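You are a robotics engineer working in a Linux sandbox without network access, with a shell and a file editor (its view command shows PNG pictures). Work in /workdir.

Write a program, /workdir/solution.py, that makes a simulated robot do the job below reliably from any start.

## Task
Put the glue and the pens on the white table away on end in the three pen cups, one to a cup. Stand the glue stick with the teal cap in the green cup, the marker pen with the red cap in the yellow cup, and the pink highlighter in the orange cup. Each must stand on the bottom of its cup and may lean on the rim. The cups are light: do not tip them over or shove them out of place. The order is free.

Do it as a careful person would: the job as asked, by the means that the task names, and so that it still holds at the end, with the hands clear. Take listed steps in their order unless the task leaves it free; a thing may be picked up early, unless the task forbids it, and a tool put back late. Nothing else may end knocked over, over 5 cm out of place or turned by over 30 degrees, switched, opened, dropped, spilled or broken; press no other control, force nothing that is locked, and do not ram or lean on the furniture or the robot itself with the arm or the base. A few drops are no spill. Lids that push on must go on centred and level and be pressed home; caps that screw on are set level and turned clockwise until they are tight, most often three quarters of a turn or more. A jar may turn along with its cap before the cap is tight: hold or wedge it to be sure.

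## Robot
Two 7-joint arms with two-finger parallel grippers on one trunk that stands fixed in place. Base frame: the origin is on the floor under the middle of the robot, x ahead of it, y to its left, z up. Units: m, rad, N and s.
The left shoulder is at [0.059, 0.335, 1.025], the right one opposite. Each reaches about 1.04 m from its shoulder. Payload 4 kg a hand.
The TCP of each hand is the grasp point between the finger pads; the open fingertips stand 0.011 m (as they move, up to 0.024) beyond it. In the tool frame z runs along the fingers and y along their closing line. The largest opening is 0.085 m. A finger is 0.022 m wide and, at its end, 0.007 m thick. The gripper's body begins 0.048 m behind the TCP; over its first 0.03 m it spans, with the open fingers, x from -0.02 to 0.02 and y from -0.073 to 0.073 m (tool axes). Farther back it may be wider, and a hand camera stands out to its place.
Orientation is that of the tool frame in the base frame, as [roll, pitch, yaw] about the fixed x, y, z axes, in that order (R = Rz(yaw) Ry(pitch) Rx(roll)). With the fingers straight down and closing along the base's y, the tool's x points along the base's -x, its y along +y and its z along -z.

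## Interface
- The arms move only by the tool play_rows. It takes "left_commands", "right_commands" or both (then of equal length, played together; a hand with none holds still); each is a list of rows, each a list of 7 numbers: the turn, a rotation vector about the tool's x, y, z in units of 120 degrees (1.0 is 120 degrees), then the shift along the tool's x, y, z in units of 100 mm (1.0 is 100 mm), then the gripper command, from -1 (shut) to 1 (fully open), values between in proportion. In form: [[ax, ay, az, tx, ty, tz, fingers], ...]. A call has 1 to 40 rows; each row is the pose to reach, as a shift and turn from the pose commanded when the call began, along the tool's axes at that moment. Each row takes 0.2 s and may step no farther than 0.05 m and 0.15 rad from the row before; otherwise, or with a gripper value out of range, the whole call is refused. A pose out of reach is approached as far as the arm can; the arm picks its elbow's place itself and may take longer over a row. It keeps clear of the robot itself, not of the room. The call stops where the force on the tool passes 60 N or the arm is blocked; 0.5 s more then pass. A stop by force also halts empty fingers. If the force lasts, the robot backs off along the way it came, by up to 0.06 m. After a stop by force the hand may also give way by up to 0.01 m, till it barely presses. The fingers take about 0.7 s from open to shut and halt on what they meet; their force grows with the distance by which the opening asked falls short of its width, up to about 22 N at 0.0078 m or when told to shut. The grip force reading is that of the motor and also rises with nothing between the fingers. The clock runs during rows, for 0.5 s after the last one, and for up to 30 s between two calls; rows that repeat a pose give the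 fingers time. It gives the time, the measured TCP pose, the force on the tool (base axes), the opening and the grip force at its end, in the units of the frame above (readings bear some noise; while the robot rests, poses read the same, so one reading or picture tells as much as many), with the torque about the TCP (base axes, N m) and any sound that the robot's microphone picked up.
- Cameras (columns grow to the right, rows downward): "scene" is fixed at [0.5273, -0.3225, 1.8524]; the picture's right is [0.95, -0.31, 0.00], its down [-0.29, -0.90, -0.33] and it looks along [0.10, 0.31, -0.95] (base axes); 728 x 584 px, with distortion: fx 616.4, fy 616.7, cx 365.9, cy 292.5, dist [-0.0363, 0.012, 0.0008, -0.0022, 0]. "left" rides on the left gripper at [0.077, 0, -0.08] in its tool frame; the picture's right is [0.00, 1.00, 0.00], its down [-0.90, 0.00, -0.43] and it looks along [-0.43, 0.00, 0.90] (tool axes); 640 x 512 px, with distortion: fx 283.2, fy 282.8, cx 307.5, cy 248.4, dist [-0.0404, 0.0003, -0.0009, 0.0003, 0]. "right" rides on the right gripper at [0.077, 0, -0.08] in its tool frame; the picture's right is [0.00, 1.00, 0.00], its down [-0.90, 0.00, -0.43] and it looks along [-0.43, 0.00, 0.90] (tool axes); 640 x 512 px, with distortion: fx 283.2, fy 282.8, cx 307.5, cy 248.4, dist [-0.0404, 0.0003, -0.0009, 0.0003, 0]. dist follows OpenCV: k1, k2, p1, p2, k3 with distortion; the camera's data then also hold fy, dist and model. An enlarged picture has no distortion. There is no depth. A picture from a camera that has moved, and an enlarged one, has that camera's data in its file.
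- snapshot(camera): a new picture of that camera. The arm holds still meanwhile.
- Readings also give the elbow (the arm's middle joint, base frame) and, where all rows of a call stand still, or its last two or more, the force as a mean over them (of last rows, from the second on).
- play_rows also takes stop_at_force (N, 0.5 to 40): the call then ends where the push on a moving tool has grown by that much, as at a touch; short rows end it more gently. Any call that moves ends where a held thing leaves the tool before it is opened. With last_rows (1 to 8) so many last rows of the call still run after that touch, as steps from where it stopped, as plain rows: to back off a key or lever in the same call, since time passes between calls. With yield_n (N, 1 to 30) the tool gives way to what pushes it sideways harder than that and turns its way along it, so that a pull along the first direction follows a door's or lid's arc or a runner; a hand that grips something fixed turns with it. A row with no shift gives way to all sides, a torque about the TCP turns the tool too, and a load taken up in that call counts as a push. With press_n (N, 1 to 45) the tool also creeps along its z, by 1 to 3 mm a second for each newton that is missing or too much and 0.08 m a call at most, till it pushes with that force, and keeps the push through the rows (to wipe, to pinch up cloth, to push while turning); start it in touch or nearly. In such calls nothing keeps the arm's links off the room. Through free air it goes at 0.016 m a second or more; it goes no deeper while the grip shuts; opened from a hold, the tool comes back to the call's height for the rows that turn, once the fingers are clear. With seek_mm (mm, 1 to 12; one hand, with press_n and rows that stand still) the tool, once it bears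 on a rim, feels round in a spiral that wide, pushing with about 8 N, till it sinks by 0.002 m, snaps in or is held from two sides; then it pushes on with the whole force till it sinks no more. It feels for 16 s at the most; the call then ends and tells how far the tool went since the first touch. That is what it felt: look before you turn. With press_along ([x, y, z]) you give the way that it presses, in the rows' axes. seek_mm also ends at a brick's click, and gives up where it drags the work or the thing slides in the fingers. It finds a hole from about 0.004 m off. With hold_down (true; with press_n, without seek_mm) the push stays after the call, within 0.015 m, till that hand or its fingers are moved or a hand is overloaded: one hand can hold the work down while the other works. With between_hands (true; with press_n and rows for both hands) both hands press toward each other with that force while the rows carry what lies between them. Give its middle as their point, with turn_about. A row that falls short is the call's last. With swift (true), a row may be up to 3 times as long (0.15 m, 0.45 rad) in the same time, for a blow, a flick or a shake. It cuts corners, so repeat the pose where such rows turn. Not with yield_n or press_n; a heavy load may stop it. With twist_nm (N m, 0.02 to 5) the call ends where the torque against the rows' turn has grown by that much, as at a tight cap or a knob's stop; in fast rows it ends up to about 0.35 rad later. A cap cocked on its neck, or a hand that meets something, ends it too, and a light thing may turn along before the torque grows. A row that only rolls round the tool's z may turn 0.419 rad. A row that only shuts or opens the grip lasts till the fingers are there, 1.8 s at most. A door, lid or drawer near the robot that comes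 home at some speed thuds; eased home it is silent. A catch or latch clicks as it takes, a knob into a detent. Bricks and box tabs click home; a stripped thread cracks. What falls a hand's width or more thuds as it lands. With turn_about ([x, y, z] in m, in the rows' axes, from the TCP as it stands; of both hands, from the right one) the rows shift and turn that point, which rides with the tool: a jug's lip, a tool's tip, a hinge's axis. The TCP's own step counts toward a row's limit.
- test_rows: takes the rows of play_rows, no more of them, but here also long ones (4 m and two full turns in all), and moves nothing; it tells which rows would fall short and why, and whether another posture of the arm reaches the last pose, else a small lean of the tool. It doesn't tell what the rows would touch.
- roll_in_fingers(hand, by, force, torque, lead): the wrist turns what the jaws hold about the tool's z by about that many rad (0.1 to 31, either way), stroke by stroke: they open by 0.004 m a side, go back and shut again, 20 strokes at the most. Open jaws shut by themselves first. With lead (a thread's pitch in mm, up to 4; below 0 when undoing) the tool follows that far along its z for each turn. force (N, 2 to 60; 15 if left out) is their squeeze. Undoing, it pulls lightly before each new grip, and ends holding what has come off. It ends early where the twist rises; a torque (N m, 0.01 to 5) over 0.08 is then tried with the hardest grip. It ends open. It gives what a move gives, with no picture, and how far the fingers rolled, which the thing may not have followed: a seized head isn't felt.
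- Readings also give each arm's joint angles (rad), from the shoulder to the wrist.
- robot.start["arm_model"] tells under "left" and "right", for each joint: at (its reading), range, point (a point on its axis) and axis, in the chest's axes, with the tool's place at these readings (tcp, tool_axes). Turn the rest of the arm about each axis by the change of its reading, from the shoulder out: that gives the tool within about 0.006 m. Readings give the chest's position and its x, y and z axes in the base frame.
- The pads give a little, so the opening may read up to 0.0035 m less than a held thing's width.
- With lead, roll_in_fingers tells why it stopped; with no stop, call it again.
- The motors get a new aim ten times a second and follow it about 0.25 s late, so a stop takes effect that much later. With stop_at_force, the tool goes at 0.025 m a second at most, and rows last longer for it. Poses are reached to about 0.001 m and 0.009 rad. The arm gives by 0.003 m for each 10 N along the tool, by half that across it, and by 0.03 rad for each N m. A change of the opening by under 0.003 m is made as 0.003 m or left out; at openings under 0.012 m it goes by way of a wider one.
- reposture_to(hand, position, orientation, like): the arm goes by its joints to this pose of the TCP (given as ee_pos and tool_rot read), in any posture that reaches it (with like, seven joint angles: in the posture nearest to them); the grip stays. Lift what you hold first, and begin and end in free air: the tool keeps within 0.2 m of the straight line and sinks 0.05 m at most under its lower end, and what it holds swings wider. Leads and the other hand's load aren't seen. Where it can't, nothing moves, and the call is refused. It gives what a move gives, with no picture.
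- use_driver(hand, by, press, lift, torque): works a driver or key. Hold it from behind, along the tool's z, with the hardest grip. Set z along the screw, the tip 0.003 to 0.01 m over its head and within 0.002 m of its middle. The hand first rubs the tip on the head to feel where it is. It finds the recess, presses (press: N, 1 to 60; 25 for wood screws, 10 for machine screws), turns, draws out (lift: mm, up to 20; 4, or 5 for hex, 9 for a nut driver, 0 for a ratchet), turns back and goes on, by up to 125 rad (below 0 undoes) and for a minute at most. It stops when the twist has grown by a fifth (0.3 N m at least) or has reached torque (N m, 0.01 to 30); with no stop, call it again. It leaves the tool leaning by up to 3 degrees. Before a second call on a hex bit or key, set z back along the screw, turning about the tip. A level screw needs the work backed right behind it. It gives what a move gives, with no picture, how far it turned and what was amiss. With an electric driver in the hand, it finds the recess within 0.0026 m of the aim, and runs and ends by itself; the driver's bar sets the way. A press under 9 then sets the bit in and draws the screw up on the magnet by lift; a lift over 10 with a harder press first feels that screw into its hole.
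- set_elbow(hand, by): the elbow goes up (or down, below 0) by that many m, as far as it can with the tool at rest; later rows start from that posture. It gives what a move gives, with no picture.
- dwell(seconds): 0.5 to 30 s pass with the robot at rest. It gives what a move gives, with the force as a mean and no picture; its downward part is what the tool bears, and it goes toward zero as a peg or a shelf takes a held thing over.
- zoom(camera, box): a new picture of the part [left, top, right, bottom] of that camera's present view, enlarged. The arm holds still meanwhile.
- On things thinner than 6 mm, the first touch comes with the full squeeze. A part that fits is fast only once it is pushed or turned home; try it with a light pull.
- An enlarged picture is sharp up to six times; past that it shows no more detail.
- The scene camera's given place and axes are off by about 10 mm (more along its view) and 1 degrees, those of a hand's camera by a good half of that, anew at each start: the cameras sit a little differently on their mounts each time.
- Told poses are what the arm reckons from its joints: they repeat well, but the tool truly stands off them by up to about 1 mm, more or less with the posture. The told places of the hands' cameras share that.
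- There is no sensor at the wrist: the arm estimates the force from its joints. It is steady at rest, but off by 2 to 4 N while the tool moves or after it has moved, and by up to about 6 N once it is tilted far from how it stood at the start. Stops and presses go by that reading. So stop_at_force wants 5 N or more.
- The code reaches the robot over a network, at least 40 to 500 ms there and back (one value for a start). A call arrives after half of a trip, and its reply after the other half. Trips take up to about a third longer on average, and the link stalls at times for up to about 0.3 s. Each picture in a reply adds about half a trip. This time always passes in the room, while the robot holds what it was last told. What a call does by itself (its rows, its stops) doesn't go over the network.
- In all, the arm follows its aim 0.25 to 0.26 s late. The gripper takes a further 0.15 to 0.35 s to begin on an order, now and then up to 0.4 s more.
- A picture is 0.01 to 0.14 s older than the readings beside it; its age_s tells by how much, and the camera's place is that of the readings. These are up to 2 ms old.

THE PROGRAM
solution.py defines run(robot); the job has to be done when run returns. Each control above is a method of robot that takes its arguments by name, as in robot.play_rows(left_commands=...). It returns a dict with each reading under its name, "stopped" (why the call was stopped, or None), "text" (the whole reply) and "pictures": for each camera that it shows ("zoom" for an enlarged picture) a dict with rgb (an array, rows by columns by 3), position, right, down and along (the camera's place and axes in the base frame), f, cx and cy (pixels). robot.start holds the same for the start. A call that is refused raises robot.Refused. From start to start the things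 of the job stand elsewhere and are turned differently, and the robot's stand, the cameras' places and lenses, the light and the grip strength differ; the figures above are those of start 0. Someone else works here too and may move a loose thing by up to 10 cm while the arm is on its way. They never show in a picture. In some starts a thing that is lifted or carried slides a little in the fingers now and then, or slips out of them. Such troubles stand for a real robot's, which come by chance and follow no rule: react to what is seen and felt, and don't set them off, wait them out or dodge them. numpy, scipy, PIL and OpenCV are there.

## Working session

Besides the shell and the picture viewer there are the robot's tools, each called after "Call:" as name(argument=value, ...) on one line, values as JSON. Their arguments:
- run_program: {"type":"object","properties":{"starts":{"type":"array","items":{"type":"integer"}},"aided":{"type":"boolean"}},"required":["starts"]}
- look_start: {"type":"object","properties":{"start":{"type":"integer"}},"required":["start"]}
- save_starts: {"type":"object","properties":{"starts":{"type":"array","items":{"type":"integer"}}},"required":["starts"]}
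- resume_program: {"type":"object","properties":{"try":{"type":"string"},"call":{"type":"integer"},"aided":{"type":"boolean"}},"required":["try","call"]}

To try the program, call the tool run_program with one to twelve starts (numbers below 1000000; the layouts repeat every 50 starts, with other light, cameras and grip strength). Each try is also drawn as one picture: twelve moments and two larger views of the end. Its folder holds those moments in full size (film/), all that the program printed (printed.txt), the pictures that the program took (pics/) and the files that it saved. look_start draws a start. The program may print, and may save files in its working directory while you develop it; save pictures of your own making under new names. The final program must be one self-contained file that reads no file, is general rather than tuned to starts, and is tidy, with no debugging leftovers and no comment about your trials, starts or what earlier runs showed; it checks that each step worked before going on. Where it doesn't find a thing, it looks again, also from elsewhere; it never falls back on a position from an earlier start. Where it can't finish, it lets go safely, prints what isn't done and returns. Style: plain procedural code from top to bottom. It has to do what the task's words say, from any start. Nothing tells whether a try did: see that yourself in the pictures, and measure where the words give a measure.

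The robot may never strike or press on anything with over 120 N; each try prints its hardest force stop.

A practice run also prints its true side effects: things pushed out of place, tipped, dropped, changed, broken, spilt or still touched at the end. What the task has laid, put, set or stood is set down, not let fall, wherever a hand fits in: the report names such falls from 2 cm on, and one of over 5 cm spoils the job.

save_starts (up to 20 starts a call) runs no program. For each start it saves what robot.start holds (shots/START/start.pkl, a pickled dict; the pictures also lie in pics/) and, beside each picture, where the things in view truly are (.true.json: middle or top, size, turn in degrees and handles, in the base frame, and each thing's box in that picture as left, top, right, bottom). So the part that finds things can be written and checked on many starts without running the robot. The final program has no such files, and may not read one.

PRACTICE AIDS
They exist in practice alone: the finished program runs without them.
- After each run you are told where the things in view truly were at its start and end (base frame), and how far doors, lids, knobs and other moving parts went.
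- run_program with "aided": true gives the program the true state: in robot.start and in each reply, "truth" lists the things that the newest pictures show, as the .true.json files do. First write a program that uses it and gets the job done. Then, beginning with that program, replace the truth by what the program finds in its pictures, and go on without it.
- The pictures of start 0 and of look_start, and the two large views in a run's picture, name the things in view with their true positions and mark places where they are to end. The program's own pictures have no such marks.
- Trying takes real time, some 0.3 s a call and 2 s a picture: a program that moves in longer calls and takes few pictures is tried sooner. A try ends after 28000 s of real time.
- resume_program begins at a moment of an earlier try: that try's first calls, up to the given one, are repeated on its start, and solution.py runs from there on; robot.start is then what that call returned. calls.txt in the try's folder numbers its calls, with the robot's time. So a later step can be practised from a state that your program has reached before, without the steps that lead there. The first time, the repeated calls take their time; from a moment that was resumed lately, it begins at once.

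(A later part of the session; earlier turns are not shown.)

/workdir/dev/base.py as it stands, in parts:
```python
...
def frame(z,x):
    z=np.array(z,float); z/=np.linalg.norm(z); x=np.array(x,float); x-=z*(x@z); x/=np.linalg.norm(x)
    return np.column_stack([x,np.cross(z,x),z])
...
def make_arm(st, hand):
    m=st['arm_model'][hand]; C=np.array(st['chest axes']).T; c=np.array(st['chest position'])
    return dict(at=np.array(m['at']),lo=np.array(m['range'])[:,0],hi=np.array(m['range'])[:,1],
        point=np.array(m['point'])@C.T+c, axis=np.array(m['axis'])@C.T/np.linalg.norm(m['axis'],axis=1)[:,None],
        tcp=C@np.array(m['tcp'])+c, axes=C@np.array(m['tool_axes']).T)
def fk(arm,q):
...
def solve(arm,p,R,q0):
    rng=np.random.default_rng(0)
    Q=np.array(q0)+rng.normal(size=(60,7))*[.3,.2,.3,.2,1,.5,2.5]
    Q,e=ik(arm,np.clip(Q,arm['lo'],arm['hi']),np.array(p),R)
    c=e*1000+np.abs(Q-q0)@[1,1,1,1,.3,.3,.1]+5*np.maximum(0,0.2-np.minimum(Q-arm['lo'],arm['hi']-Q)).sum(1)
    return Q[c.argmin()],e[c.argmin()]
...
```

View /workdir/dev/v1.png

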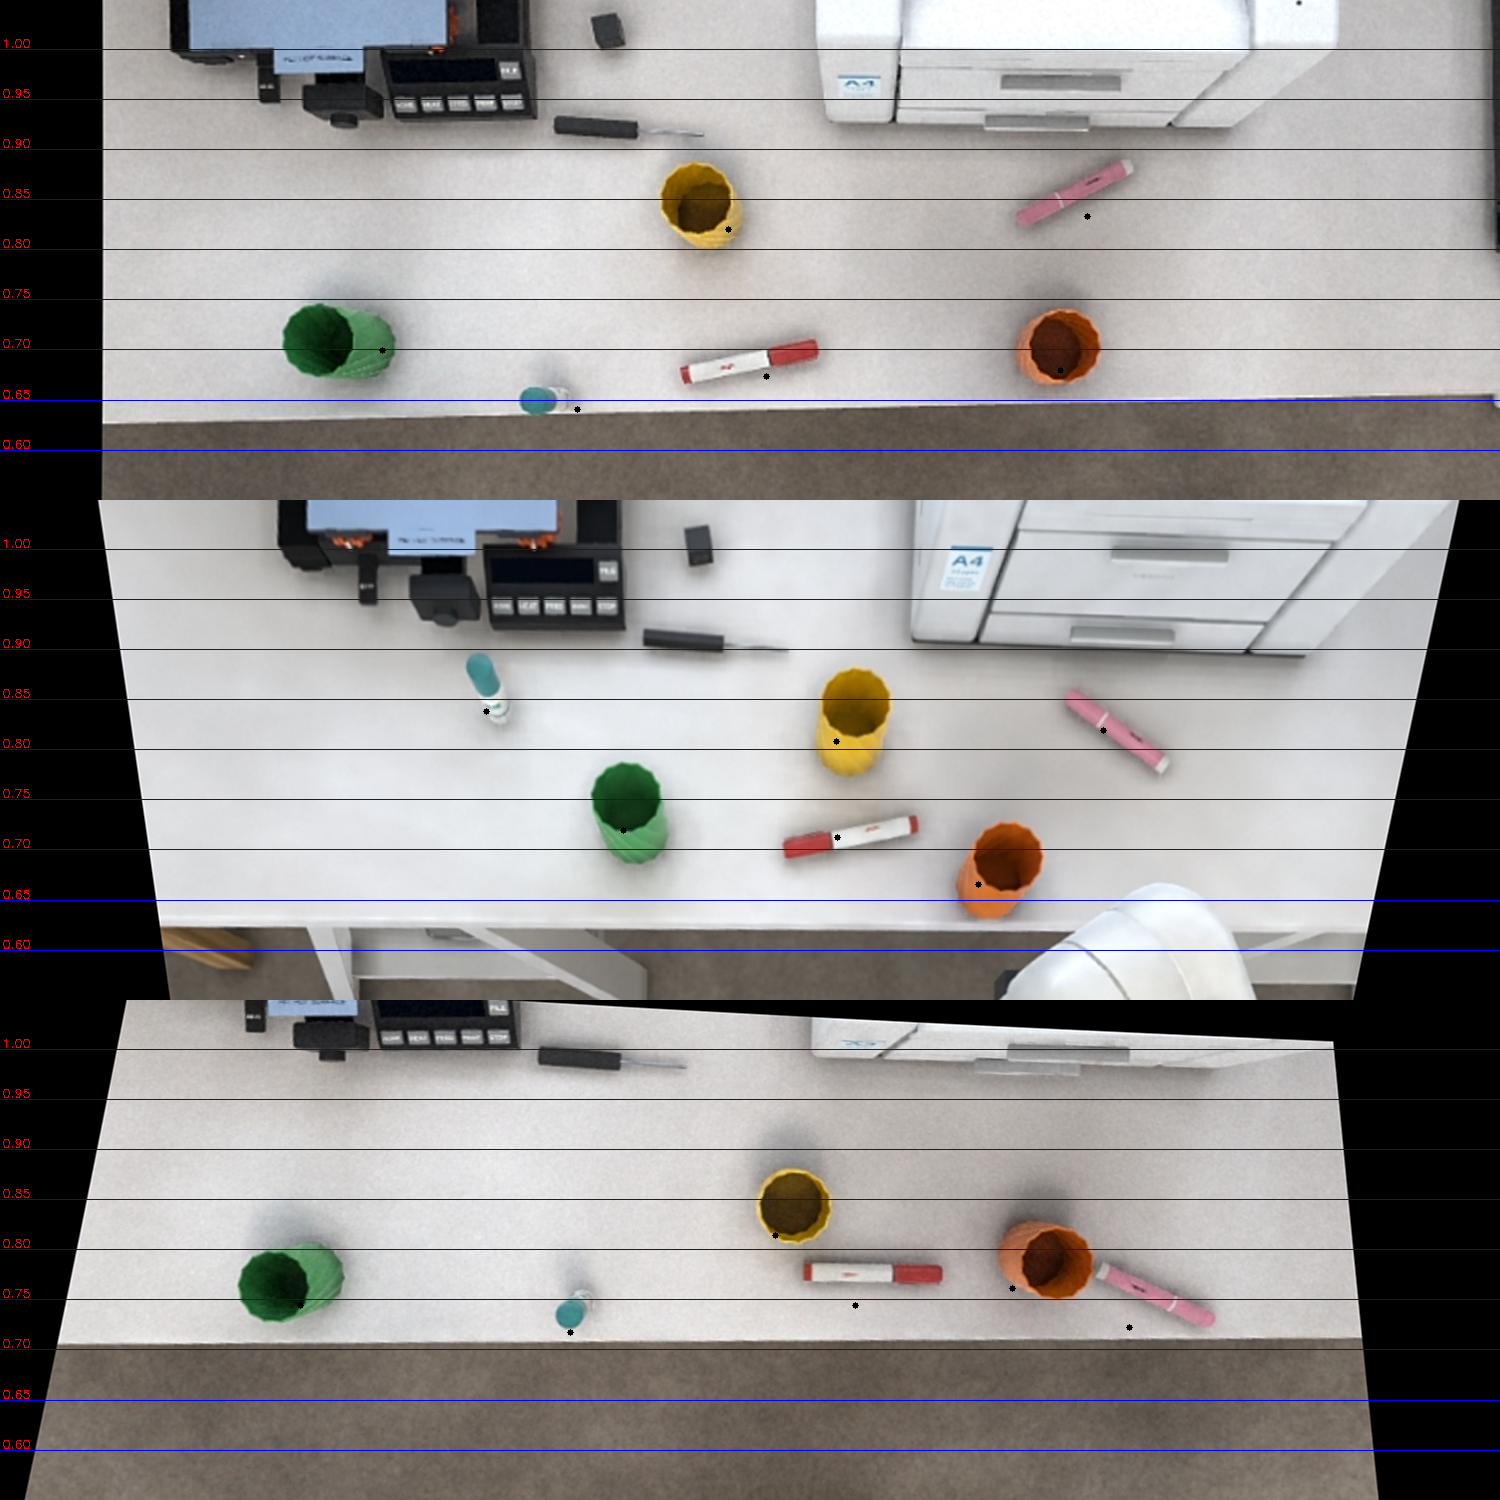

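```bash
cd /workdir; cat > dev/p_head.py <<'E'
"""Stands the glue stick, the marker pen and the highlighter in their pen cups."""
import cv2
import numpy as np
from scipy.optimize import least_squares
from scipy.spatial.transform import Rotation

HANDS = ("left", "right")
UP = np.array([0.0, 0.0, 1.0])
TABLE = 0.77
FREE_DEPTH = 0.262
CUP_HEIGHT, CUP_RADIUS, CUP_WALL, CUP_FLOOR = 0.09, 0.033, 0.0035, 0.003
RIM = TABLE + CUP_HEIGHT
JOBS = {"glue stick": "green cup", "marker pen": "yellow cup", "highlighter": "orange cup"}
CUPS = tuple(JOBS.values())
LENGTH = {"glue stick": 0.097, "marker pen": 0.135, "highlighter": 0.122}
RADIUS = {"glue stick": 0.012, "marker pen": 0.0085, "highlighter": 0.008}
GRIP_DEPTH = {"glue stick": 0.019, "marker pen": 0.040, "highlighter": 0.035}
FULL_OPENING = 0.085
WRIST_BACK, WRIST_REACH = 0.31, 0.728
E
cat > dev/p_plan.py <<'E'


# ---------------------------------------------------------------- geometry and kinematics

def unit(v):
    return v / np.maximum(np.linalg.norm(v, axis=-1, keepdims=True), 1e-9)


def turn(rotvec):
    return Rotation.from_rotvec(rotvec).as_matrix()


def turn_vector(matrix):
    return Rotation.from_matrix(matrix).as_rotvec()


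def heading(angle):
    return np.stack([np.cos(angle), np.sin(angle), 0 * angle], -1)


def arm_chain(start, hand):
    model = start["arm_model"][hand]
    axes, origin = np.array(start["chest axes"]).T, np.array(start["chest position"])
    return {"at": np.array(model["at"]), "limit": np.array(model["range"]).T,
            "point": np.array(model["point"]) @ axes.T + origin, "axis": unit(np.array(model["axis"]) @ axes.T),
            "tcp": axes @ model["tcp"] + origin, "tool": axes @ np.array(model["tool_axes"]).T}


def forward(arm, joints):
    """Tool positions, tool axes and Jacobians for a batch of postures."""
    rot, shift, points, axes = np.tile(np.eye(3), (len(joints), 1, 1)), 0.0, [], []
    for j in range(7):
        points.append(rot @ arm["point"][j] + shift)
        axes.append(rot @ arm["axis"][j])
        rot = rot @ turn(np.outer(joints[:, j] - arm["at"][j], arm["axis"][j]))
        shift = points[-1] - rot @ arm["point"][j]
    pos, points, axes = rot @ arm["tcp"] + shift, np.stack(points, 1), np.stack(axes, 1)
    return pos, rot @ arm["tool"], np.concatenate([np.cross(axes, pos[:, None] - points), 0.3 * axes], 2)


def inverse(arm, joints, pos, rot, steps):
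    """Damped least squares from the given postures; also gives what is left of the error."""
    for _ in range(steps):
        p, r, jac = forward(arm, joints)
        error = np.hstack([pos - p, 0.3 * turn_vector(rot @ r.transpose(0, 2, 1))])
        step = (jac @ np.linalg.solve(jac.transpose(0, 2, 1) @ jac + 1e-4 * np.eye(6), error[..., None]))[..., 0]
        joints = joints + step * np.minimum(1, 0.5 / np.abs(step).max(1, keepdims=True).clip(1e-9))
    return joints, np.linalg.norm(error, axis=1)


def posture_cost(arm, joints, error):
    """Low for an elbow-up posture that is clear of the joint limits and of the straight wrist."""
    room = np.minimum(joints - arm["limit"][0], arm["limit"][1] - joints)
    cost = 4 * (np.maximum(0, 1 - room / 0.45) ** 2).sum(1) + 3 * np.maximum(0, 1 - np.abs(joints[:, 5]) / 0.5) ** 2
    cost += 0.5 * joints[:, 2] ** 2 + 0.5 * (joints[:, 5] < 0)
    return np.where((room.min(1) < 0.04) | (error > 0.004) | (joints[:, 1] < -0.3), np.inf, cost)


def postures(arm, pos, rot):
    """Several postures for each pose: the pose's index, the joints and their cost."""
    seeds = np.array([[0, 0.9, j3, 1.1, j5, j6, 0] for j3 in (-0.5, 0, 0.5) for j5, j6 in ((0, 1), (-1.6, 1), (1.6, 1), (0, -1))])
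    index = np.repeat(np.arange(len(pos)), len(seeds))
    joints, error = inverse(arm, np.tile(seeds, (len(pos), 1)), pos[index], rot[index], 25)
    joints = (joints + np.pi) % (2 * np.pi) - np.pi
    return index, joints, posture_cost(arm, joints, error)


def follow(arm, joints, pos, rot):
    """Follows a batch of paths; gives the last postures and the worst cost on the way."""
    worst = np.zeros(len(joints))
    for k in range(pos.shape[1]):
        joints, error = inverse(arm, joints, pos[:, k], rot[:, k], 3)
        worst = np.maximum(worst, posture_cost(arm, joints, error))
    return joints, worst


def blend(rot0, rot1, long_way, count):
    """Orientations between two batches: the tool's z swings straight over while the tool rolls about it."""
    normal = np.cross(rot0[:, :, 2], rot1[:, :, 2])
    angle = np.arctan2(np.linalg.norm(normal, axis=1), (rot0[:, :, 2] * rot1[:, :, 2]).sum(1))
    swing = unit(normal) * angle[:, None]
    rest = (turn(swing) @ rot0).transpose(0, 2, 1) @ rot1
    roll = np.arctan2(rest[:, 1, 0], rest[:, 0, 0])
    roll = roll - long_way * 2 * np.pi * np.sign(roll)
    rots = [turn(t * swing) @ rot0 @ turn(np.outer(t * roll, UP)) for t in np.linspace(0, 1, count)]
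    return np.stack(rots, 1), angle + np.abs(roll)


# ---------------------------------------------------------------- room around the hand

def fingertip(opening):
    """How far the fingertips stand beyond the TCP."""
    return np.sqrt(0.057 ** 2 - (opening / 2 - 0.0055) ** 2) - 0.033


def hand_balls(opening):
    """The hand as balls (x, y, z, radius) in the tool frame."""
    y, z = 500 * opening, 1000 * fingertip(opening)
    side = [(x, y + t, z - back, 0) for x in (-11, 0, 11) for t in (0, 7) for back in (0, 9, 18, 36)]
    side += [(0, y + 7, z - 13, 7), (0, y + 7, z - 26, 7), (-7, y + 7, z - 42, 8), (7, y + 7, z - 42, 8)]
    side += [(0, y + 24 + t * (38 - y), z - 45 - t * (z + 27), 11) for t in np.linspace(0, 1, 5)]
    side += [(-11, y / 2 + 10, -45, 10), (11, y / 2 + 10, -45, 10), (0, 20, -72, 25), (60, 26, -155, 25)]
    body = [(0, 0, -back, 41) for back in range(115, 300, 30)] + [(0, 0, -310, 52)]
    body += [(-44, 0, -90, 22), (-44, 0, -112, 22), (82, 0, -100, 25), (52, 0, -118, 14), (60, 0, -155, 25)]
    return np.array(side + [(x, -y, z, r) for x, y, z, r in side] + body) / 1000


def item_balls(name, hold):
    """The held thing as balls in the tool frame; hold is its lower end and the way to that end."""
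    foot, down = hold
    back = np.linspace(RADIUS[name], LENGTH[name] - RADIUS[name], 8)
    return np.column_stack([foot - np.outer(back, down), np.full(8, RADIUS[name])])


def carried(balls, pos, rot):
    return balls[:, :3] @ np.swapaxes(rot, -1, -2) + pos[..., None, :]


def clearance(world, balls, pos, rot, skip):
    """Least gap between the balls and the loose things or the machines at the back of the table."""
    points = carried(balls, pos, rot)
    gap = np.maximum(FREE_DEPTH - table_depth(world, points), points[..., 2] - TABLE - 0.32)
    for name, (centre, axis) in world["pose"].items():
        if name in skip:
            continue
        if name in CUPS:
            out = np.linalg.norm(points[..., :2] - centre[:2], axis=-1) - CUP_RADIUS
            over = points[..., 2] - RIM
            near = np.hypot(np.maximum(out, 0), np.maximum(over, 0)) + np.minimum(np.maximum(out, over), 0)
        else:
            half = LENGTH[name] / 2 - RADIUS[name] / 2
            along = np.clip((points - centre) @ axis, -half, half)
            near = np.linalg.norm(points - centre - along[..., None] * axis, axis=-1) - RADIUS[name]
        gap = np.minimum(gap, near)
    return (gap - balls[:, 3]).min(-1)


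def table_depth(world, points):
    """How far behind the table's front edge the points lie."""
    return points[..., 0] - world["edge"][0] - world["edge"][1] * points[..., 1]


def gap_cost(gap):
    return np.where(gap < 0.003, np.inf, 6 * np.maximum(0, 1 - gap / 0.025) ** 2)


def reach_cost(arm, pos, rot):
    spare = WRIST_REACH - np.linalg.norm(pos - WRIST_BACK * rot[..., 2] - arm["point"][1], axis=-1)
    return np.where(spare < 0, np.inf, 2 * np.maximum(0, 1 - spare / 0.03) ** 2)


# ---------------------------------------------------------------- choosing how to take and set a thing

def grasp(name, pose, style):
    """Tool pose, hold and opening for a grip near the end that will be uppermost.

    style is (end, pitch, side, angle). The pitch is the angle from square across the thing to along it, and
    side tells whether the camera is on the side of its free end. For an upright thing the angle is the heading
    of the hand; for a lying one it is the skew that the closing fingers take out by turning the thing.
    """
    centre, axis = pose
    end, pitch, side, angle = style
    tip, sin, cos = fingertip(2 * RADIUS[name]), np.sin(pitch), np.cos(pitch)
    to_pad = GRIP_DEPTH[name] - 0.022 * cos
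    if abs(axis[2]) > 0.7:
        down, across, deep = -UP, heading(angle), (tip - 0.007) * cos
        pivot = centre + UP * (LENGTH[name] / 2 - to_pad)
        opening = 0.06
    else:
        down, across = turn(angle * UP) @ (end * axis), -UP
        deep = tip * cos + 0.011 * sin - RADIUS[name] + 0.002
        pivot = centre - end * axis * (LENGTH[name] / 2 - to_pad)
        opening = 2 * RADIUS[name] + 0.024 + 0.03 * abs(angle)
    z, x = sin * down + cos * across, side * (cos * down - sin * across)
    rot = np.column_stack([x, np.cross(z, x), z])
    pos = pivot - (tip * sin - 0.011 * cos) * down - deep * across
    foot = pivot + (LENGTH[name] - to_pad) * down
    return pos, rot, (rot.T @ (foot - pos), rot.T @ down), opening


def grasp_styles(name, pose):
    """All styles of grip for a thing, each with a cost for being awkward."""
    rad = np.radians
    if abs(pose[1][2]) > 0.7:
        return [((1, rad(pitch), side, rad(angle)), ((90 - pitch) / 30) ** 2)
                for pitch in (90, 80, 70, 60, 50) for side in (1, -1) for angle in range(0, 360, 20)]
    return [((end, rad(pitch), 1, rad(skew)), ((pitch - 45) / 18) ** 2 + abs(skew) / 4 + 2 * (name == "glue stick" and end > 0))
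            for end in (1, -1) for pitch in (25, 35, 45, 55) for skew in (0, -10, 10, -20, 20, -30, 30, -40, 40)]


def standing(world, name, hold, angles):
    """Tool poses, one for each heading, at which the held thing stands on the bottom of its cup."""
    foot, down = hold
    own = np.column_stack([np.cross([0, 1, 0], down), [0, 1, 0], down])
    side = heading(angles)
    rot = np.stack([np.cross(side, -UP), side, -UP + 0 * side], -1) @ own.T
    return np.append(world["pose"][JOBS[name]][0][:2], TABLE + CUP_FLOOR) - rot @ foot, rot


def set_downs(world, hand, name, hold):
    """The usable poses for standing the held thing in its cup, with their costs."""
    pos, rot = standing(world, name, hold, np.radians(np.arange(0, 360, 12)))
    gap = clearance(world, hand_balls(2 * RADIUS[name] + 0.012), pos, rot, (name, JOBS[name]))
    arm = world["arm"][hand]
    cost = gap_cost(gap) + reach_cost(arm, pos, rot) + reach_cost(arm, pos + 0.12 * UP, rot)
    keep = np.isfinite(cost)
    return pos[keep], rot[keep], cost[keep]


def carries(world, hand, name, hold, pos, rot, joints):
    """Paths from a pose with the thing in hand down into its cup, as (cost, positions, orientations)."""
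    end_pos, end_rot, cost = set_downs(world, hand, name, hold)
    if not len(cost):
        return []
    end_pos, end_rot, cost = (np.concatenate([a, a]) for a in (end_pos, end_rot, cost))
    rots, turned = blend(np.tile(rot, (len(cost), 1, 1)), end_rot, np.arange(len(cost)) >= len(cost) / 2, 16)
    path = pos + np.linspace(0, 1, 16)[:, None] * (end_pos - pos)[:, None]
    item = item_balls(name, hold)
    balls = np.vstack([hand_balls(2 * RADIUS[name]), item])
    path[..., 2] += RIM + 0.03 - (carried(balls, path, rots)[..., 2] - balls[:, 3]).min(-1)
    path[..., 2] += 0.05 * (clearance(world, balls, path, rots, (name,)).min(1) < 0.02)[:, None]
    cost = cost + gap_cost(clearance(world, balls, path, rots, (name,)).min(1)) + 0.3 * turned
    cost += 20 * np.maximum(0, 0.04 - table_depth(world, carried(item, path, rots).mean(-2)))[:, 3:].max(1)
    path = np.concatenate([(pos + path[:, :1]) / 2, path, (path[:, -1:] + end_pos[:, None]) / 2, end_pos[:, None]], 1)
    rots = np.concatenate([rots[:, :1], rots, rots[:, -1:], rots[:, -1:]], 1)
    cost += follow(world["arm"][hand], np.tile(joints, (len(cost), 1)), path, rots)[1]
    return [(cost[i], path[i], rots[i]) for i in np.argsort(cost) if np.isfinite(cost[i])]


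def grasp_cost(world, hand, name, style):
    pos, rot, hold, opening = grasp(name, world["pose"][name], style)
    arm = world["arm"][hand]
    cost = reach_cost(arm, pos, rot) + reach_cost(arm, pos + 0.12 * UP, rot)
    if np.isfinite(cost):
        cost = cost + gap_cost(clearance(world, hand_balls(opening), pos, rot, (name,)))
        cost = cost + gap_cost(clearance(world, item_balls(name, hold), pos, rot, (name,)) + 0.012)
    return cost


def plan(world, name):
    """Ways to take the thing and stand it in its cup, the best first."""
    plans = []
    for hand in HANDS:
        picks = []
        for style, cost in grasp_styles(name, world["pose"][name]):
            cost += grasp_cost(world, hand, name, style)
            if np.isfinite(cost):
                pos, rot, hold, _ = grasp(name, world["pose"][name], style)
                ends = set_downs(world, hand, name, hold)[2]
                if len(ends):
                    picks.append((cost, ends.min(), style, pos, rot, hold))
        if not picks:
            continue
        index, joints, posture = postures(world["arm"][hand], np.array([p[3] for p in picks]), np.array([p[4] for p in picks]))
        rank = posture + np.array([p[0] + p[1] for p in picks])[index]
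        tried = set()
        for k in np.argsort(rank):
            kind = (index[k], joints[k, 5] > 0)
            if not np.isfinite(rank[k]) or len(tried) >= 14:
                break
            if kind in tried:
                continue
            tried.add(kind)
            cost, _, style, pos, rot, hold = picks[index[k]]
            ways = carries(world, hand, name, hold, pos, rot, joints[k])
            if ways:
                plans.append({"cost": cost + posture[k] + ways[0][0], "hand": hand, "style": style, "joints": joints[k], "ways": ways})
    return sorted(plans, key=lambda p: p["cost"])
E
cat > dev/tplan.py <<'E'
import pickle, json, time, sys
exec(open('dev/p_head.py').read()+open('dev/p_plan.py').read())
np.set_printoptions(precision=2,suppress=True,linewidth=170)
def truth_pose(things):
    pose={}; cups=sorted([t for t in things if t['name']=='pen cup'],key=lambda t:-t['centre'][1])
    for c,t in zip(CUPS,cups): pose[c]=(np.array(t['centre']),UP)
    for t in things:
        if t['name'] in JOBS: pose[t['name']]=(np.array(t['centre']),UP if t['name']=='glue stick' else heading(np.radians(t['yaw'])))
    return pose
EDGE={0:.595,1:.655,2:.655,3:.65,4:.675,5:.585,6:.655,7:.655,8:.655,9:.635,10:.615,11:.675,12:.625,13:.575,14:.645,15:.675,16:.695,17:.63,18:.645,19:.625}
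if __name__=='__main__':
  for s in range(20):
    st=pickle.load(open(f'shots/{s}/start.pkl','rb'))
    world={'arm':{h:arm_chain(st,h) for h in HANDS},'pose':truth_pose(json.load(open(f'shots/{s}/pics/000_scene.true.json'))['things']),'edge':(EDGE[s],0)}
    for n in JOBS:
        t=time.time(); P=plan(world,n)
        if P: p=P[0]; print(s,n[:4],len(P),'%.1fs'%(time.time()-t),p['hand'],'%.1f'%p['cost'],p['style'][0],p['style'][2],np.degrees(p['style'][1::2]),p['joints'],len(p['ways']),'%.1f'%p['ways'][0][0])
        else: print(s,n,'NONE')
E
python3 dev/tplan.py
```

```text
0 glue 14 1.1s left 0.4 1 -1 [ 80. 340.] [ 0.23  0.98 -0.01  0.86 -0.02  1.13  0.12] 28 0.0
0 mark 28 1.3s left 1.0 -1 1 [45.  0.] [ 0.6   0.89  0.02  1.75  1.86  0.48 -2.43] 12 1.0
0 high 22 1.3s right 1.6 1 1 [45.  0.] [-0.46  0.93 -0.62  2.04  2.53  0.68 -2.32] 9 1.4
1 glue 14 0.8s left 0.6 1 -1 [ 70. 340.] [ 0.53  0.99 -0.01  0.87  0.09  0.94 -0.22] 13 0.0
1 marker pen NONE
1 high 14 0.8s right 1.3 -1 1 [45.  0.] [-0.21  0.9  -0.51  1.99  2.05  0.9  -2.49] 14 1.2
2 glue 14 0.8s left 0.5 1 -1 [ 70. 340.] [ 0.49  0.99 -0.02  0.88  0.08  0.93 -0.18] 14 0.0
2 mark 26 1.1s right 1.1 -1 1 [45.  0.] [ 0.81  1.12 -0.19  1.14  1.21  0.95 -1.94] 9 1.1
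2 highlighter NONE
3 glue 14 0.8s left 0.5 1 -1 [70. 20.] [ 0.06  0.95 -0.03  0.95  0.2   0.92 -0.52] 15 0.0
3 mark 28 1.1s right 1.1 1 1 [45.  0.] [ 0.04  0.94  0.05  1.6  -1.33  0.77  2.26] 9 1.1
3 high 13 0.7s right 2.1 -1 1 [35.  0.] [ 0.07  0.84  0.54  1.84 -1.88  0.38  1.72] 14 1.5
4 glue 14 0.8s left 0.1 1 -1 [80. 20.] [ 0.25  0.91 -0.05  1.    0.16  1.09 -0.69] 11 0.0
4 mark 14 0.5s right 12.9 -1 1 [ 25. -20.] [ 0.07  1.05 -0.03  1.03 -0.46  0.91  1.38] 11 1.1
4 high 14 0.7s right 1.1 -1 1 [45.  0.] [-0.41  1.11  0.18  1.14 -1.03  1.23  2.17] 14 1.1
5 glue 14 0.8s left 1.5 1 1 [60.  0.] [-0.15  0.93 -0.56  1.24  0.85  0.66  2.47] 16 0.4
5 mark 26 1.3s left 1.1 1 1 [45.  0.] [ 0.11  1.1   0.14  1.15 -0.95  1.27  2.24] 11 1.1
5 high 26 1.4s right 1.0 -1 1 [45.  0.] [ 0.66  1.04 -0.18  1.35  1.02  1.22 -2.36] 15 1.0
6 glue 14 0.7s left 1.9 1 -1 [60. 20.] [ 0.25  1.06 -0.04  0.81  0.43  0.88 -0.82] 13 0.1
6 mark 27 1.0s right 1.4 -1 1 [45.  0.] [ 0.22  0.92 -0.06  1.66 -1.74  0.43  2.32] 5 1.4
6 high 14 0.7s right 1.1 1 1 [45.  0.] [-0.42  0.94 -0.07  1.59 -1.63  0.43  2.2 ] 15 1.0
7 glue 14 1.0s left 0.1 1 -1 [80. 40.] [ 0.09  0.86  0.04  1.12  0.11  1.05 -0.81] 15 0.0
7 mark 28 1.2s left 1.1 -1 1 [45.  0.] [ 0.2   0.93  0.01  1.61 -1.41  0.67  2.23] 10 1.1
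7 high 14 0.7s right 6.1 -1 1 [ 45. -20.] [-0.57  1.34 -0.19  0.6  -0.63  1.28  1.79] 13 0.9
8 glue 14 0.9s left 0.7 1 -1 [70.  0.] [ 0.07  0.99  0.02  0.87  0.01  0.93 -0.06] 17 0.1
8 mark 16 0.7s right 1.1 1 1 [45.  0.] [ 0.07  1.04  0.07  1.32 -1.34  0.6   1.88] 9 1.1
8 high 6 0.3s right 11.0 1 1 [ 45. -40.] [-0.59  1.32 -0.19  0.64 -0.64  1.21  1.75] 15 0.9
9 glue 14 0.6s left 0.5 1 -1 [70. 20.] [ 0.49  0.89  0.02  1.09  0.3   0.94 -0.99] 6 0.1
9 mark 24 1.1s right 1.2 -1 1 [45.  0.] [ 0.77  1.03 -0.18  1.36  1.26  0.94 -2.13] 8 1.2
9 high 10 0.6s right 2.4 1 1 [25.  0.] [ 0.27  1.16  0.01  0.79  0.46  1.09 -1.42] 18 1.0
10 glue 14 0.9s left 0.3 1 -1 [80. 40.] [-0.1   0.93 -0.    0.96  0.11  1.11 -0.64] 14 0.0
10 mark 28 1.3s left 1.2 1 1 [45.  0.] [ 0.81  1.22 -0.19  0.88  0.96  1.41 -2.15] 10 1.1
10 high 14 0.8s right 1.0 -1 1 [45.  0.] [-0.26  0.88  0.03  1.77 -1.55  0.68  2.41] 15 1.0
11 glue 14 0.7s left 0.5 1 -1 [ 70. 340.] [ 0.23  0.94  0.01  0.99 -0.06  0.87  0.15] 13 0.0
11 mark 28 0.9s left 1.4 -1 1 [45.  0.] [ 0.25  1.    0.03  1.42 -1.41  0.55  1.98] 6 1.4
11 high 14 0.6s right 3.7 1 1 [45. 10.] [ 0.14  1.25 -0.17  0.79  1.06  1.12 -1.8 ] 11 1.2
12 glue 14 1.6s left 0.3 1 1 [ 90. 160.] [ 0.26  0.84  0.    1.14 -0.    1.16  0.09] 31 0.3
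12 mark 28 1.2s right 1.0 -1 1 [45.  0.] [ 0.01  1.22 -0.16  0.87 -0.67  1.24  1.97] 9 0.9
12 high 14 0.8s right 1.6 -1 1 [55.  0.] [ 0.36  1.39 -0.13  0.61  1.15  1.34 -1.93] 18 1.1
13 glue 14 1.0s left 0.1 1 -1 [80. 40.] [-0.16  0.65  0.01  1.54  0.12  0.8  -0.6 ] 13 0.0
13 mark 25 1.3s right 1.1 1 1 [45.  0.] [ 0.8   1.01 -0.18  1.42  1.3   0.92 -2.17] 14 1.1
13 high 26 1.2s right 1.6 1 1 [35.  0.] [ 0.37  0.75  0.5   2.07 -1.97  0.6   2.24] 16 1.1
14 glue 14 1.1s left 0.4 1 -1 [80. 40.] [ 0.05  0.74 -0.04  1.35  0.18  0.93 -0.87] 14 0.3
14 mark 28 1.3s left 1.1 -1 1 [45.  0.] [ 0.13  1.23  0.17  0.83 -0.95  1.39  2.08] 7 1.1
14 high 14 0.9s right 1.1 1 1 [45.  0.] [ 0.29  0.95 -0.12  1.58  1.16  1.   -2.38] 14 1.1
15 glue 14 0.7s left 1.0 1 -1 [ 60. 320.] [ 0.3   0.99  0.1   0.96 -0.43  0.76  0.68] 13 0.0
15 mark 23 0.9s right 2.7 1 1 [25.  0.] [ 0.12  0.99 -0.07  1.18 -0.45  0.81  1.36] 9 1.1
15 high 14 0.7s right 1.4 1 1 [45.  0.] [ 0.14  0.87  0.01  1.8   2.07  0.45 -2.55] 14 1.4
16 glue 14 0.6s left 0.7 1 -1 [70.  0.] [-0.09  0.8   0.01  1.28 -0.06  0.72  0.13] 6 0.3
16 mark 28 1.0s right 1.2 1 1 [45.  0.] [ 0.28  1.01  0.03  1.4  -1.42  0.52  1.94] 10 1.2
16 high 4 0.2s right 11.7 -1 1 [ 55. -40.] [-0.33  1.35  0.16  0.7  -1.26  1.12  1.85] 13 1.4
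17 glue 14 0.7s left 1.1 1 1 [60. 20.] [ 0.08  0.99 -0.28  0.99  0.69  0.82  2.22] 15 0.1
17 mark 28 1.0s left 1.5 -1 1 [35.  0.] [ 0.25  1.09 -0.13  1.06 -0.6   0.78  1.46] 10 1.1
17 high 14 0.8s right 1.2 1 1 [45.  0.] [-0.31  1.17  0.17  1.   -1.11  1.08  1.92] 16 1.2
18 glue 14 0.8s left 0.5 1 -1 [70.  0.] [-0.05  0.96 -0.01  0.94 -0.01  0.89  0.05] 15 0.1
18 mark 22 0.9s right 4.1 -1 1 [25.  0.] [ 0.43  1.13  0.29  0.86 -0.76  1.11  1.51] 9 1.2
18 high 14 0.7s right 1.3 1 1 [45.  0.] [-0.26  1.13  0.17  1.08 -1.12  1.07  1.99] 15 1.2
19 glue 14 0.7s left 1.0 1 -1 [ 60. 320.] [ 0.19  1.    0.08  0.93 -0.46  0.8   0.79] 12 0.0
19 mark 28 1.1s left 1.1 1 1 [45.  0.] [ 0.19  0.97  0.03  1.51 -1.38  0.66  2.13] 8 1.1
19 high 28 1.1s right 1.1 -1 1 [45.  0.] [-0.16  1.04  0.14  1.33 -1.05  1.13  2.25] 14 1.1
```

```bash
cd /workdir; cat > dev/p_move.py <<'E'


# ---------------------------------------------------------------- moving

def tool_pose(world, hand):
    reading = world["reading"]
    return np.array(reading[hand + "_ee_pos"]), Rotation.from_euler("xyz", reading[hand + "_tool_rot"]).as_matrix()


def joint_angles(world, hand):
    return np.array(world["reading"][hand + "_joint angles"])


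def rows_for(world, hand, path, opening):
    pos, rot = tool_pose(world, hand)
    grip = float(np.clip(2 * opening / FULL_OPENING - 1, -1, 1))
    return [(turn_vector(rot.T @ r) / np.radians(120)).tolist() + (rot.T @ (p - pos) / 0.1).tolist() + [grip] for p, r in path]


def can_follow(world, hand, path):
    rows = rows_for(world, hand, path, world["opening"][hand])
    return "would fall short" not in world["robot"].test_rows(**{hand + "_commands": rows})["text"]


def move(world, hand, path, opening=None, step=0.03, **guard):
    """Takes the tool through the poses; gives the reason if it was stopped."""
    if opening is not None:
        world["opening"][hand] = opening
    (pos, rot), poses = tool_pose(world, hand), []
    for p, r in path:
        twist = turn_vector(rot.T @ r)
        count = max(1, int(np.ceil(max(np.linalg.norm(p - pos) / step, np.linalg.norm(twist) / 0.13))))
        poses += [(pos + (p - pos) * k / count, rot @ turn(twist * k / count)) for k in range(1, count + 1)]
        pos, rot = p, r
    for first in range(0, len(poses), 40):
        rows = rows_for(world, hand, poses[first:first + 40], world["opening"][hand])
        world["reading"] = world["robot"].play_rows(**{hand + "_commands": rows}, **guard)
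        if world["reading"]["stopped"]:
            return world["reading"]["stopped"]
    return None


def set_fingers(world, hand, opening):
    """Opens or shuts the fingers in place; gives the opening that they reach."""
    world["opening"][hand] = opening
    rows = rows_for(world, hand, [tool_pose(world, hand)] * 3, opening)
    world["reading"] = world["robot"].play_rows(**{hand + "_commands": rows})
    return world["reading"][hand + "_gripper_width"]


def overhead(world, hand, pos, rot):
    """A place in free air, above the given one and within easy reach."""
    wrist = np.append(pos[:2], FREE_HEIGHT) - WRIST_BACK * rot[:, 2] - world["arm"][hand]["point"][1]
    excess = np.linalg.norm(wrist[:2]) - np.sqrt(0.68 ** 2 - wrist[2] ** 2)
    return np.append(pos[:2] - max(excess, 0) * unit(wrist[:2]), FREE_HEIGHT)


def reposture(world, hand, pos, rot, joints):
    """Goes by the joints through free air; tells whether the arm got there."""
    try:
        world["reading"] = world["robot"].reposture_to(
            hand=hand, position=pos.tolist(), orientation=Rotation.from_matrix(rot).as_euler("xyz").tolist(), like=joints.tolist())
    except world["robot"].Refused as refusal:
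        print("the", hand, "arm found no way:", refusal)
        return False
    return np.linalg.norm(tool_pose(world, hand)[0] - pos) < 0.01
E
sed -i 's/^FULL_OPENING = 0.085/FULL_OPENING = 0.085\nFREE_HEIGHT = 1.12/' dev/p_head.py
cat > dev/x_log.py <<'E'

import pickle as _pickle
class _Spy:
    def __init__(s, robot):
        s._r=robot; s.start=robot.start; s.Refused=robot.Refused; s.log=[('start',{},robot.start)]; s.truth=robot.start.get('truth')
    def __getattr__(s,n):
        def f(**k):
            r=getattr(s._r,n)(**k); s.log.append((n,k,r)); s.truth=r.get('truth')
            if r.get('stopped') or 'sound' in r['text'] : print('   [call %d %s stopped: %s %s]'%(len(s.log)-1,n,r.get('stopped'),[l for l in r['text'].split('\n') if 'sound' in l]))
            return r
        return f
_run=run
def run(robot):
    spy=_Spy(robot)
    np.set_printoptions(precision=4,suppress=True,linewidth=170)
    try: _run(spy)
    finally:
        for n,k,r in spy.log:
            for p in r.get('pictures',{}).values():
                p['png']=cv2.imencode('.jpg',p.pop('rgb')[:,:,::-1],[1,97,cv2.IMWRITE_JPEG_SAMPLING_FACTOR,cv2.IMWRITE_JPEG_SAMPLING_FACTOR_444])[1]
        _pickle.dump(spy.log,open('log.pkl','wb'))
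E
cat > dev/x_aided.py <<'E'

def truth_pose(things):
    pose={}; cups=sorted([t for t in things if t['name']=='pen cup'],key=lambda t:-t['centre'][1])
    for c,t in zip(CUPS,cups): pose[c]=(np.array(t['centre']),UP)
    for t in things:
        if t['name'] in JOBS: pose[t['name']]=(np.array(t['centre']),UP if t['name']=='glue stick' and abs(t['tilt'])<30 else heading(np.radians(t['yaw'])))
    return pose
def view(world,hand,lean,yaw,pos):
    z=np.sin(lean)*heading(np.array(yaw))-np.cos(lean)*UP; x=np.cos(lean)*heading(np.array(yaw))+np.sin(lean)*UP
    rot=np.column_stack([x,np.cross(z,x),z]); pos=np.array(pos)
    _,q,c=postures(world['arm'][hand],pos[None],rot[None])
    ok=reposture(world,hand,pos,rot,q[c.argmin()]); print('view',hand,ok,q[c.argmin()],world['reading']['time_s'])
def run(robot):
    st=robot.start
    world={'robot':robot,'reading':st,'arm':{h:arm_chain(st,h) for h in HANDS},'pose':truth_pose(st['truth']),'opening':{h:FULL_OPENING for h in HANDS}}
    world['edge']=(min(p[0][0] for p in world['pose'].values())-0.02,0)
    def park(hand):
        s=1 if hand=='left' else -1
        view(world,hand,0.7,-0.5*s,[0.50,0.36*s,1.12])
    for hand,s in (('left',1),('right',-1)):
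        view(world,hand,0.2,-1.2*s,[0.60,0.22*s,1.06]); robot.snapshot(camera=hand)
        view(world,hand,0.7,0.6*s,[0.60,0.2*s,1.05]); robot.snapshot(camera=hand)
        park(hand); robot.snapshot(camera=hand)
    def show(tag,name,hand):
        t=[t for t in robot.truth if t['name']==name]; p,r=tool_pose(world,hand)
        print(' ',tag,world['reading']['time_s'],'w',world['reading'][hand+'_gripper_width'],'F',world['reading'][hand+'_force'],'q',joint_angles(world,hand),[(x['centre'],x['yaw'],x['tilt'],r.T@(np.array(x['centre'])-p)) for x in t])
    def update(name):
        for t in robot.truth:
            if t['name']==name: world['pose'][name]=truth_pose([t])[name]
            if t['name']=='pen cup':
                c=min(CUPS,key=lambda c:np.linalg.norm(world['pose'][c][0]-t['centre'])); world['pose'][c]=(np.array(t['centre']),UP)
    for name in JOBS:
        robot.snapshot(camera='scene'); update(name)
        for pl in plan(world,name)[:4]:
            hand=pl['hand']; arm=world['arm'][hand]
            pos,rot,hold,opening=grasp(name,world['pose'][name],pl['style'])
            print(name,hand,pl['cost'],pl['style'],pl['joints'])
            top=overhead(world,hand,pos,rot); hover=np.append(pos[:2],0.96)
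            q,_=follow(arm,pl['joints'][None],np.linspace(hover,top,5)[None],np.tile(rot,(1,5,1,1)))
            if not reposture(world,hand,top,rot,q[0]): continue
            show('top',name,hand); print('   planned',q[0])
            way=next((w for w in pl['ways'][:4] if can_follow(world,hand,[(hover,rot),(pos,rot)]+list(zip(w[1],w[2])))),None)
            if way is not None: break
            print('no way', robot.log[-1][2]['text'])
        else:
            print('NO PLAN',name); continue
        move(world,hand,[(hover,rot)],opening); robot.snapshot(camera=hand); show('hover',name,hand)
        old=world['pose'][name]; update(name)
        if np.linalg.norm(old[0]-world['pose'][name][0])>0.004: print('MOVED',old,world['pose'][name]); 
        pos,rot,hold,opening=grasp(name,world['pose'][name],pl['style'])
        move(world,hand,[(np.append(pos[:2],0.96),rot),(pos+0.015*UP,rot)]); robot.snapshot(camera=hand); show('low',name,hand)
        move(world,hand,[(pos,rot)],step=0.005,stop_at_force=12); print('   err',tool_pose(world,hand)[0]-pos)
        set_fingers(world,hand,0); robot.snapshot(camera=hand); show('shut',name,hand); print('   expect',hold[0]-hold[1]*LENGTH[name]/2)
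        ways=carries(world,hand,name,hold,pos,rot,joint_angles(world,hand))
        way=next((w for w in ways[:4] if can_follow(world,hand,list(zip(w[1],w[2])))),way)
        path=list(zip(way[1],way[2]))
        move(world,hand,path[:2]); robot.snapshot(camera=hand); show('lifted',name,hand)
        print('   predicted', follow(arm,joint_angles(world,hand)[None],way[1][None,2:-2],way[2][None,2:-2]))
        move(world,hand,path[2:-2]); robot.snapshot(camera=hand); show('over',name,hand)
        robot.snapshot(camera='scene')
        end,r=path[-1]
        if world['reading'][hand+'_gripper_width']>0.008:
            move(world,hand,[(end+0.012*UP,r)],step=0.01); robot.snapshot(camera=hand); show('in',name,hand)
            move(world,hand,[(end-0.01*UP,r)],step=0.0015,stop_at_force=6); print('   touch at',tool_pose(world,hand)[0]-end); robot.snapshot(camera=hand); show('touch',name,hand)
        set_fingers(world,hand,2*RADIUS[name]+0.012)
        move(world,hand,[(end+0.11*UP,r)],step=0.02); robot.snapshot(camera=hand); show('after',name,hand)
        move(world,hand,[(overhead(world,hand,end,r),r)],FULL_OPENING)
        park(hand)
    robot.snapshot(camera='scene')
E
cat dev/p_head.py dev/p_plan.py dev/p_move.py dev/x_aided.py dev/x_log.py > solution.py
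```

```text
(no output)
```

Call:
run_program(starts=[0], aided=true)

```text
start 0: the program ran to its end; ended at 179 s after 84 calls; force stops 0; side effects: none; picture: runs/004_start0/film.png
truly, at the start (base frame, m): glue stick middle [0.747, 0.16, 0.818], turned 164.0 degrees; pen cup middle [0.674, 0.391, 0.815], turned -52.0 degrees; marker pen middle [0.728, 0.093, 0.779], turned -174.0 degrees; pen cup middle [0.738, -0.003, 0.815], turned 126.0 degrees; highlighter middle [0.718, -0.371, 0.778], turned -6.0 degrees; pen cup middle [0.652, -0.128, 0.815], turned 72.0 degrees
truly, at the end (base frame, m): glue stick middle [0.673, 0.393, 0.822], turned 168.0 degrees; pen cup middle [0.673, 0.391, 0.815], turned -49.0 degrees; marker pen middle [0.769, 0.152, 0.78], turned 174.0 degrees; pen cup middle [0.738, -0.003, 0.815], turned 126.0 degrees; highlighter middle [0.651, -0.129, 0.835], turned 14.0 degrees; pen cup middle [0.652, -0.128, 0.815], turned 72.0 degrees; laser printer test page button middle [0.909, -0.415, 1.035], slid to -0.0 (shut 0.0, open 0.003); laser printer toner door middle [0.856, -0.246, 0.905], turned to -0.0 degrees (shut 0.0, open 88.0)
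truly, parts that move: second filament printer stop button slides from 0 (shut) to 3 (open) mm: -0 at the start, -0 to -0 on the way, -0 at the end; second filament printer print button slides from 0 (shut) to 3 (open) mm: -0 at the start, -0 to -0 on the way, -0 at the end; second filament printer feed button slides from 0 (shut) to 3 (open) mm: -0 at the start, -0 to -0 on the way, -0 at the end; second filament printer file button slides from 0 (shut) to 3 (open) mm: -0 at the start, -0 to -0 on the way, -0 at the end; second filament printer heat button slides from 0 (shut) to 3 (open) mm: -0 at the start, -0 to -0 on the way, -0 at the end; second filament printer home button slides from 0 (shut) to 3 (open) mm: -0 at the start, -0 to -0 on the way, -0 at the end; second filament printer second levelling wheel turns from -90 (shut) to 90 (open) degrees: 0 at the start, 0 to 0 on the way, 0 at the end; laser printer toner door turns from 0 (shut) to 88 (open) degrees: -0 at the start, -0 to -0 on the way, -0 at the end
52, 0.78], 174.0, 36, array([0.2522, 0.0634, 0.0728]))]
  after 116.2 w 0.0288 F [0.5, -0.6, 2.1] q [-0.098  1.004 -0.747  0.864 -0.101  1.028 -1.986] [([0.769, 0.152, 0.78], 174.0, 36, array([0.2468, 0.0631, 0.0668]))]
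view left True [-0.5305 -0.0171 -0.0818  1.8755 -0.6973  0.9559  1.267 ] 128.9
highlighter right 1.9761824493291797 (1, np.float64(0.7853981633974483), 1, np.float64(0.0)) [-0.4575  0.9263 -0.6181  2.0406  2.5311  0.6778 -2.3203]
  top 137.0 w 0.0853 F [0.7, 0.3, 0.0] q [-0.668  0.321 -0.841  1.648  0.681  0.565 -0.606] [([0.718, -0.371, 0.778], -6.0, 0, array([-0.2069, -0.0003,  0.2767]))]
   planned [-0.7058  0.3401 -0.9075  1.6442  0.735   0.5893 -0.6457]
  hover 140.3 w 0.0404 F [0.4, 0.0, 0.8] q [ 0.201  0.433  0.312  1.962  1.368 -0.077 -1.468] [([0.718, -0.371, 0.778], -6.0, 0, array([-0.0909,  0.0001,  0.1657]))]
  low 142.7 w 0.0404 F [-0.8, 1.2, 0.0] q [ 0.485  0.901  0.77   2.077  0.642 -0.639 -1.005] [([0.718, -0.371, 0.778], -6.0, 0, array([0.0105, 0.0002, 0.0593]))]
   err [-0.0001  0.0002 -0.0007]
  shut 146.5 w 0.0156 F [0.3, 0.7, -1.1] q [ 0.476  0.935  0.757  2.073  0.618 -0.656 -0.997] [([0.718, -0.371, 0.779], -6.0, 0, array([0.0236, 0.    , 0.0483]))]
   expect [0.0226 0.     0.0491]
  lifted 149.0 w 0.0156 F [0.3, 0.5, -0.5] q [ 0.414  0.569  0.627  2.019  0.969 -0.295 -1.157] [([0.717, -0.37, 0.899], -6.0, 1, array([ 0.0229, -0.0003,  0.0479]))]
   predicted (array([[ 0.9601,  0.4389,  0.8571,  1.9269,  1.7989, -0.3509,  1.2013]]), array([1.1339]))
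  over 156.1 w 0.0156 F [1.1, 1.2, -0.8] q [ 0.941  0.429  0.831  1.932  1.782 -0.34   1.223] [([0.651, -0.128, 0.951], 88.0, 90, array([0.0231, 0.0004, 0.0484]))]
  in 159.7 w 0.0156 F [1.2, 0.1, -0.3] q [ 0.915  0.682  0.845  2.049  1.016 -0.497  1.899] [([0.652, -0.129, 0.846], -123.0, 90, array([ 0.0231, -0.0003,  0.049 ]))]
   [call 77 play_rows stopped: stopped in row 11 (right hand): the force on the tool changed by as much as was asked; the commanded pose now lies on the row's line, as far along as the tool got []]
   touch at [ 0.0003 -0.0004  0.0012]
  touch 163.0 w 0.0156 F [-0.3, -0.1, 0.6] q [ 0.916  0.716  0.852  2.056  0.97  -0.529  1.929] [([0.652, -0.129, 0.835], -141.0, 90, array([ 0.0231, -0.0004,  0.0489]))]
  after 167.0 w 0.0281 F [-0.9, -0.8, -1.0] q [ 0.934  0.442  0.819  1.936  1.759 -0.33   1.246] [([0.651, -0.129, 0.835], 14.0, 90, array([ 0.1007, -0.0008,  0.1252]))]
view right True [-0.53   -0.0174 -0.0818  1.8759 -0.6975  0.9557  1.2668] 178.7
```

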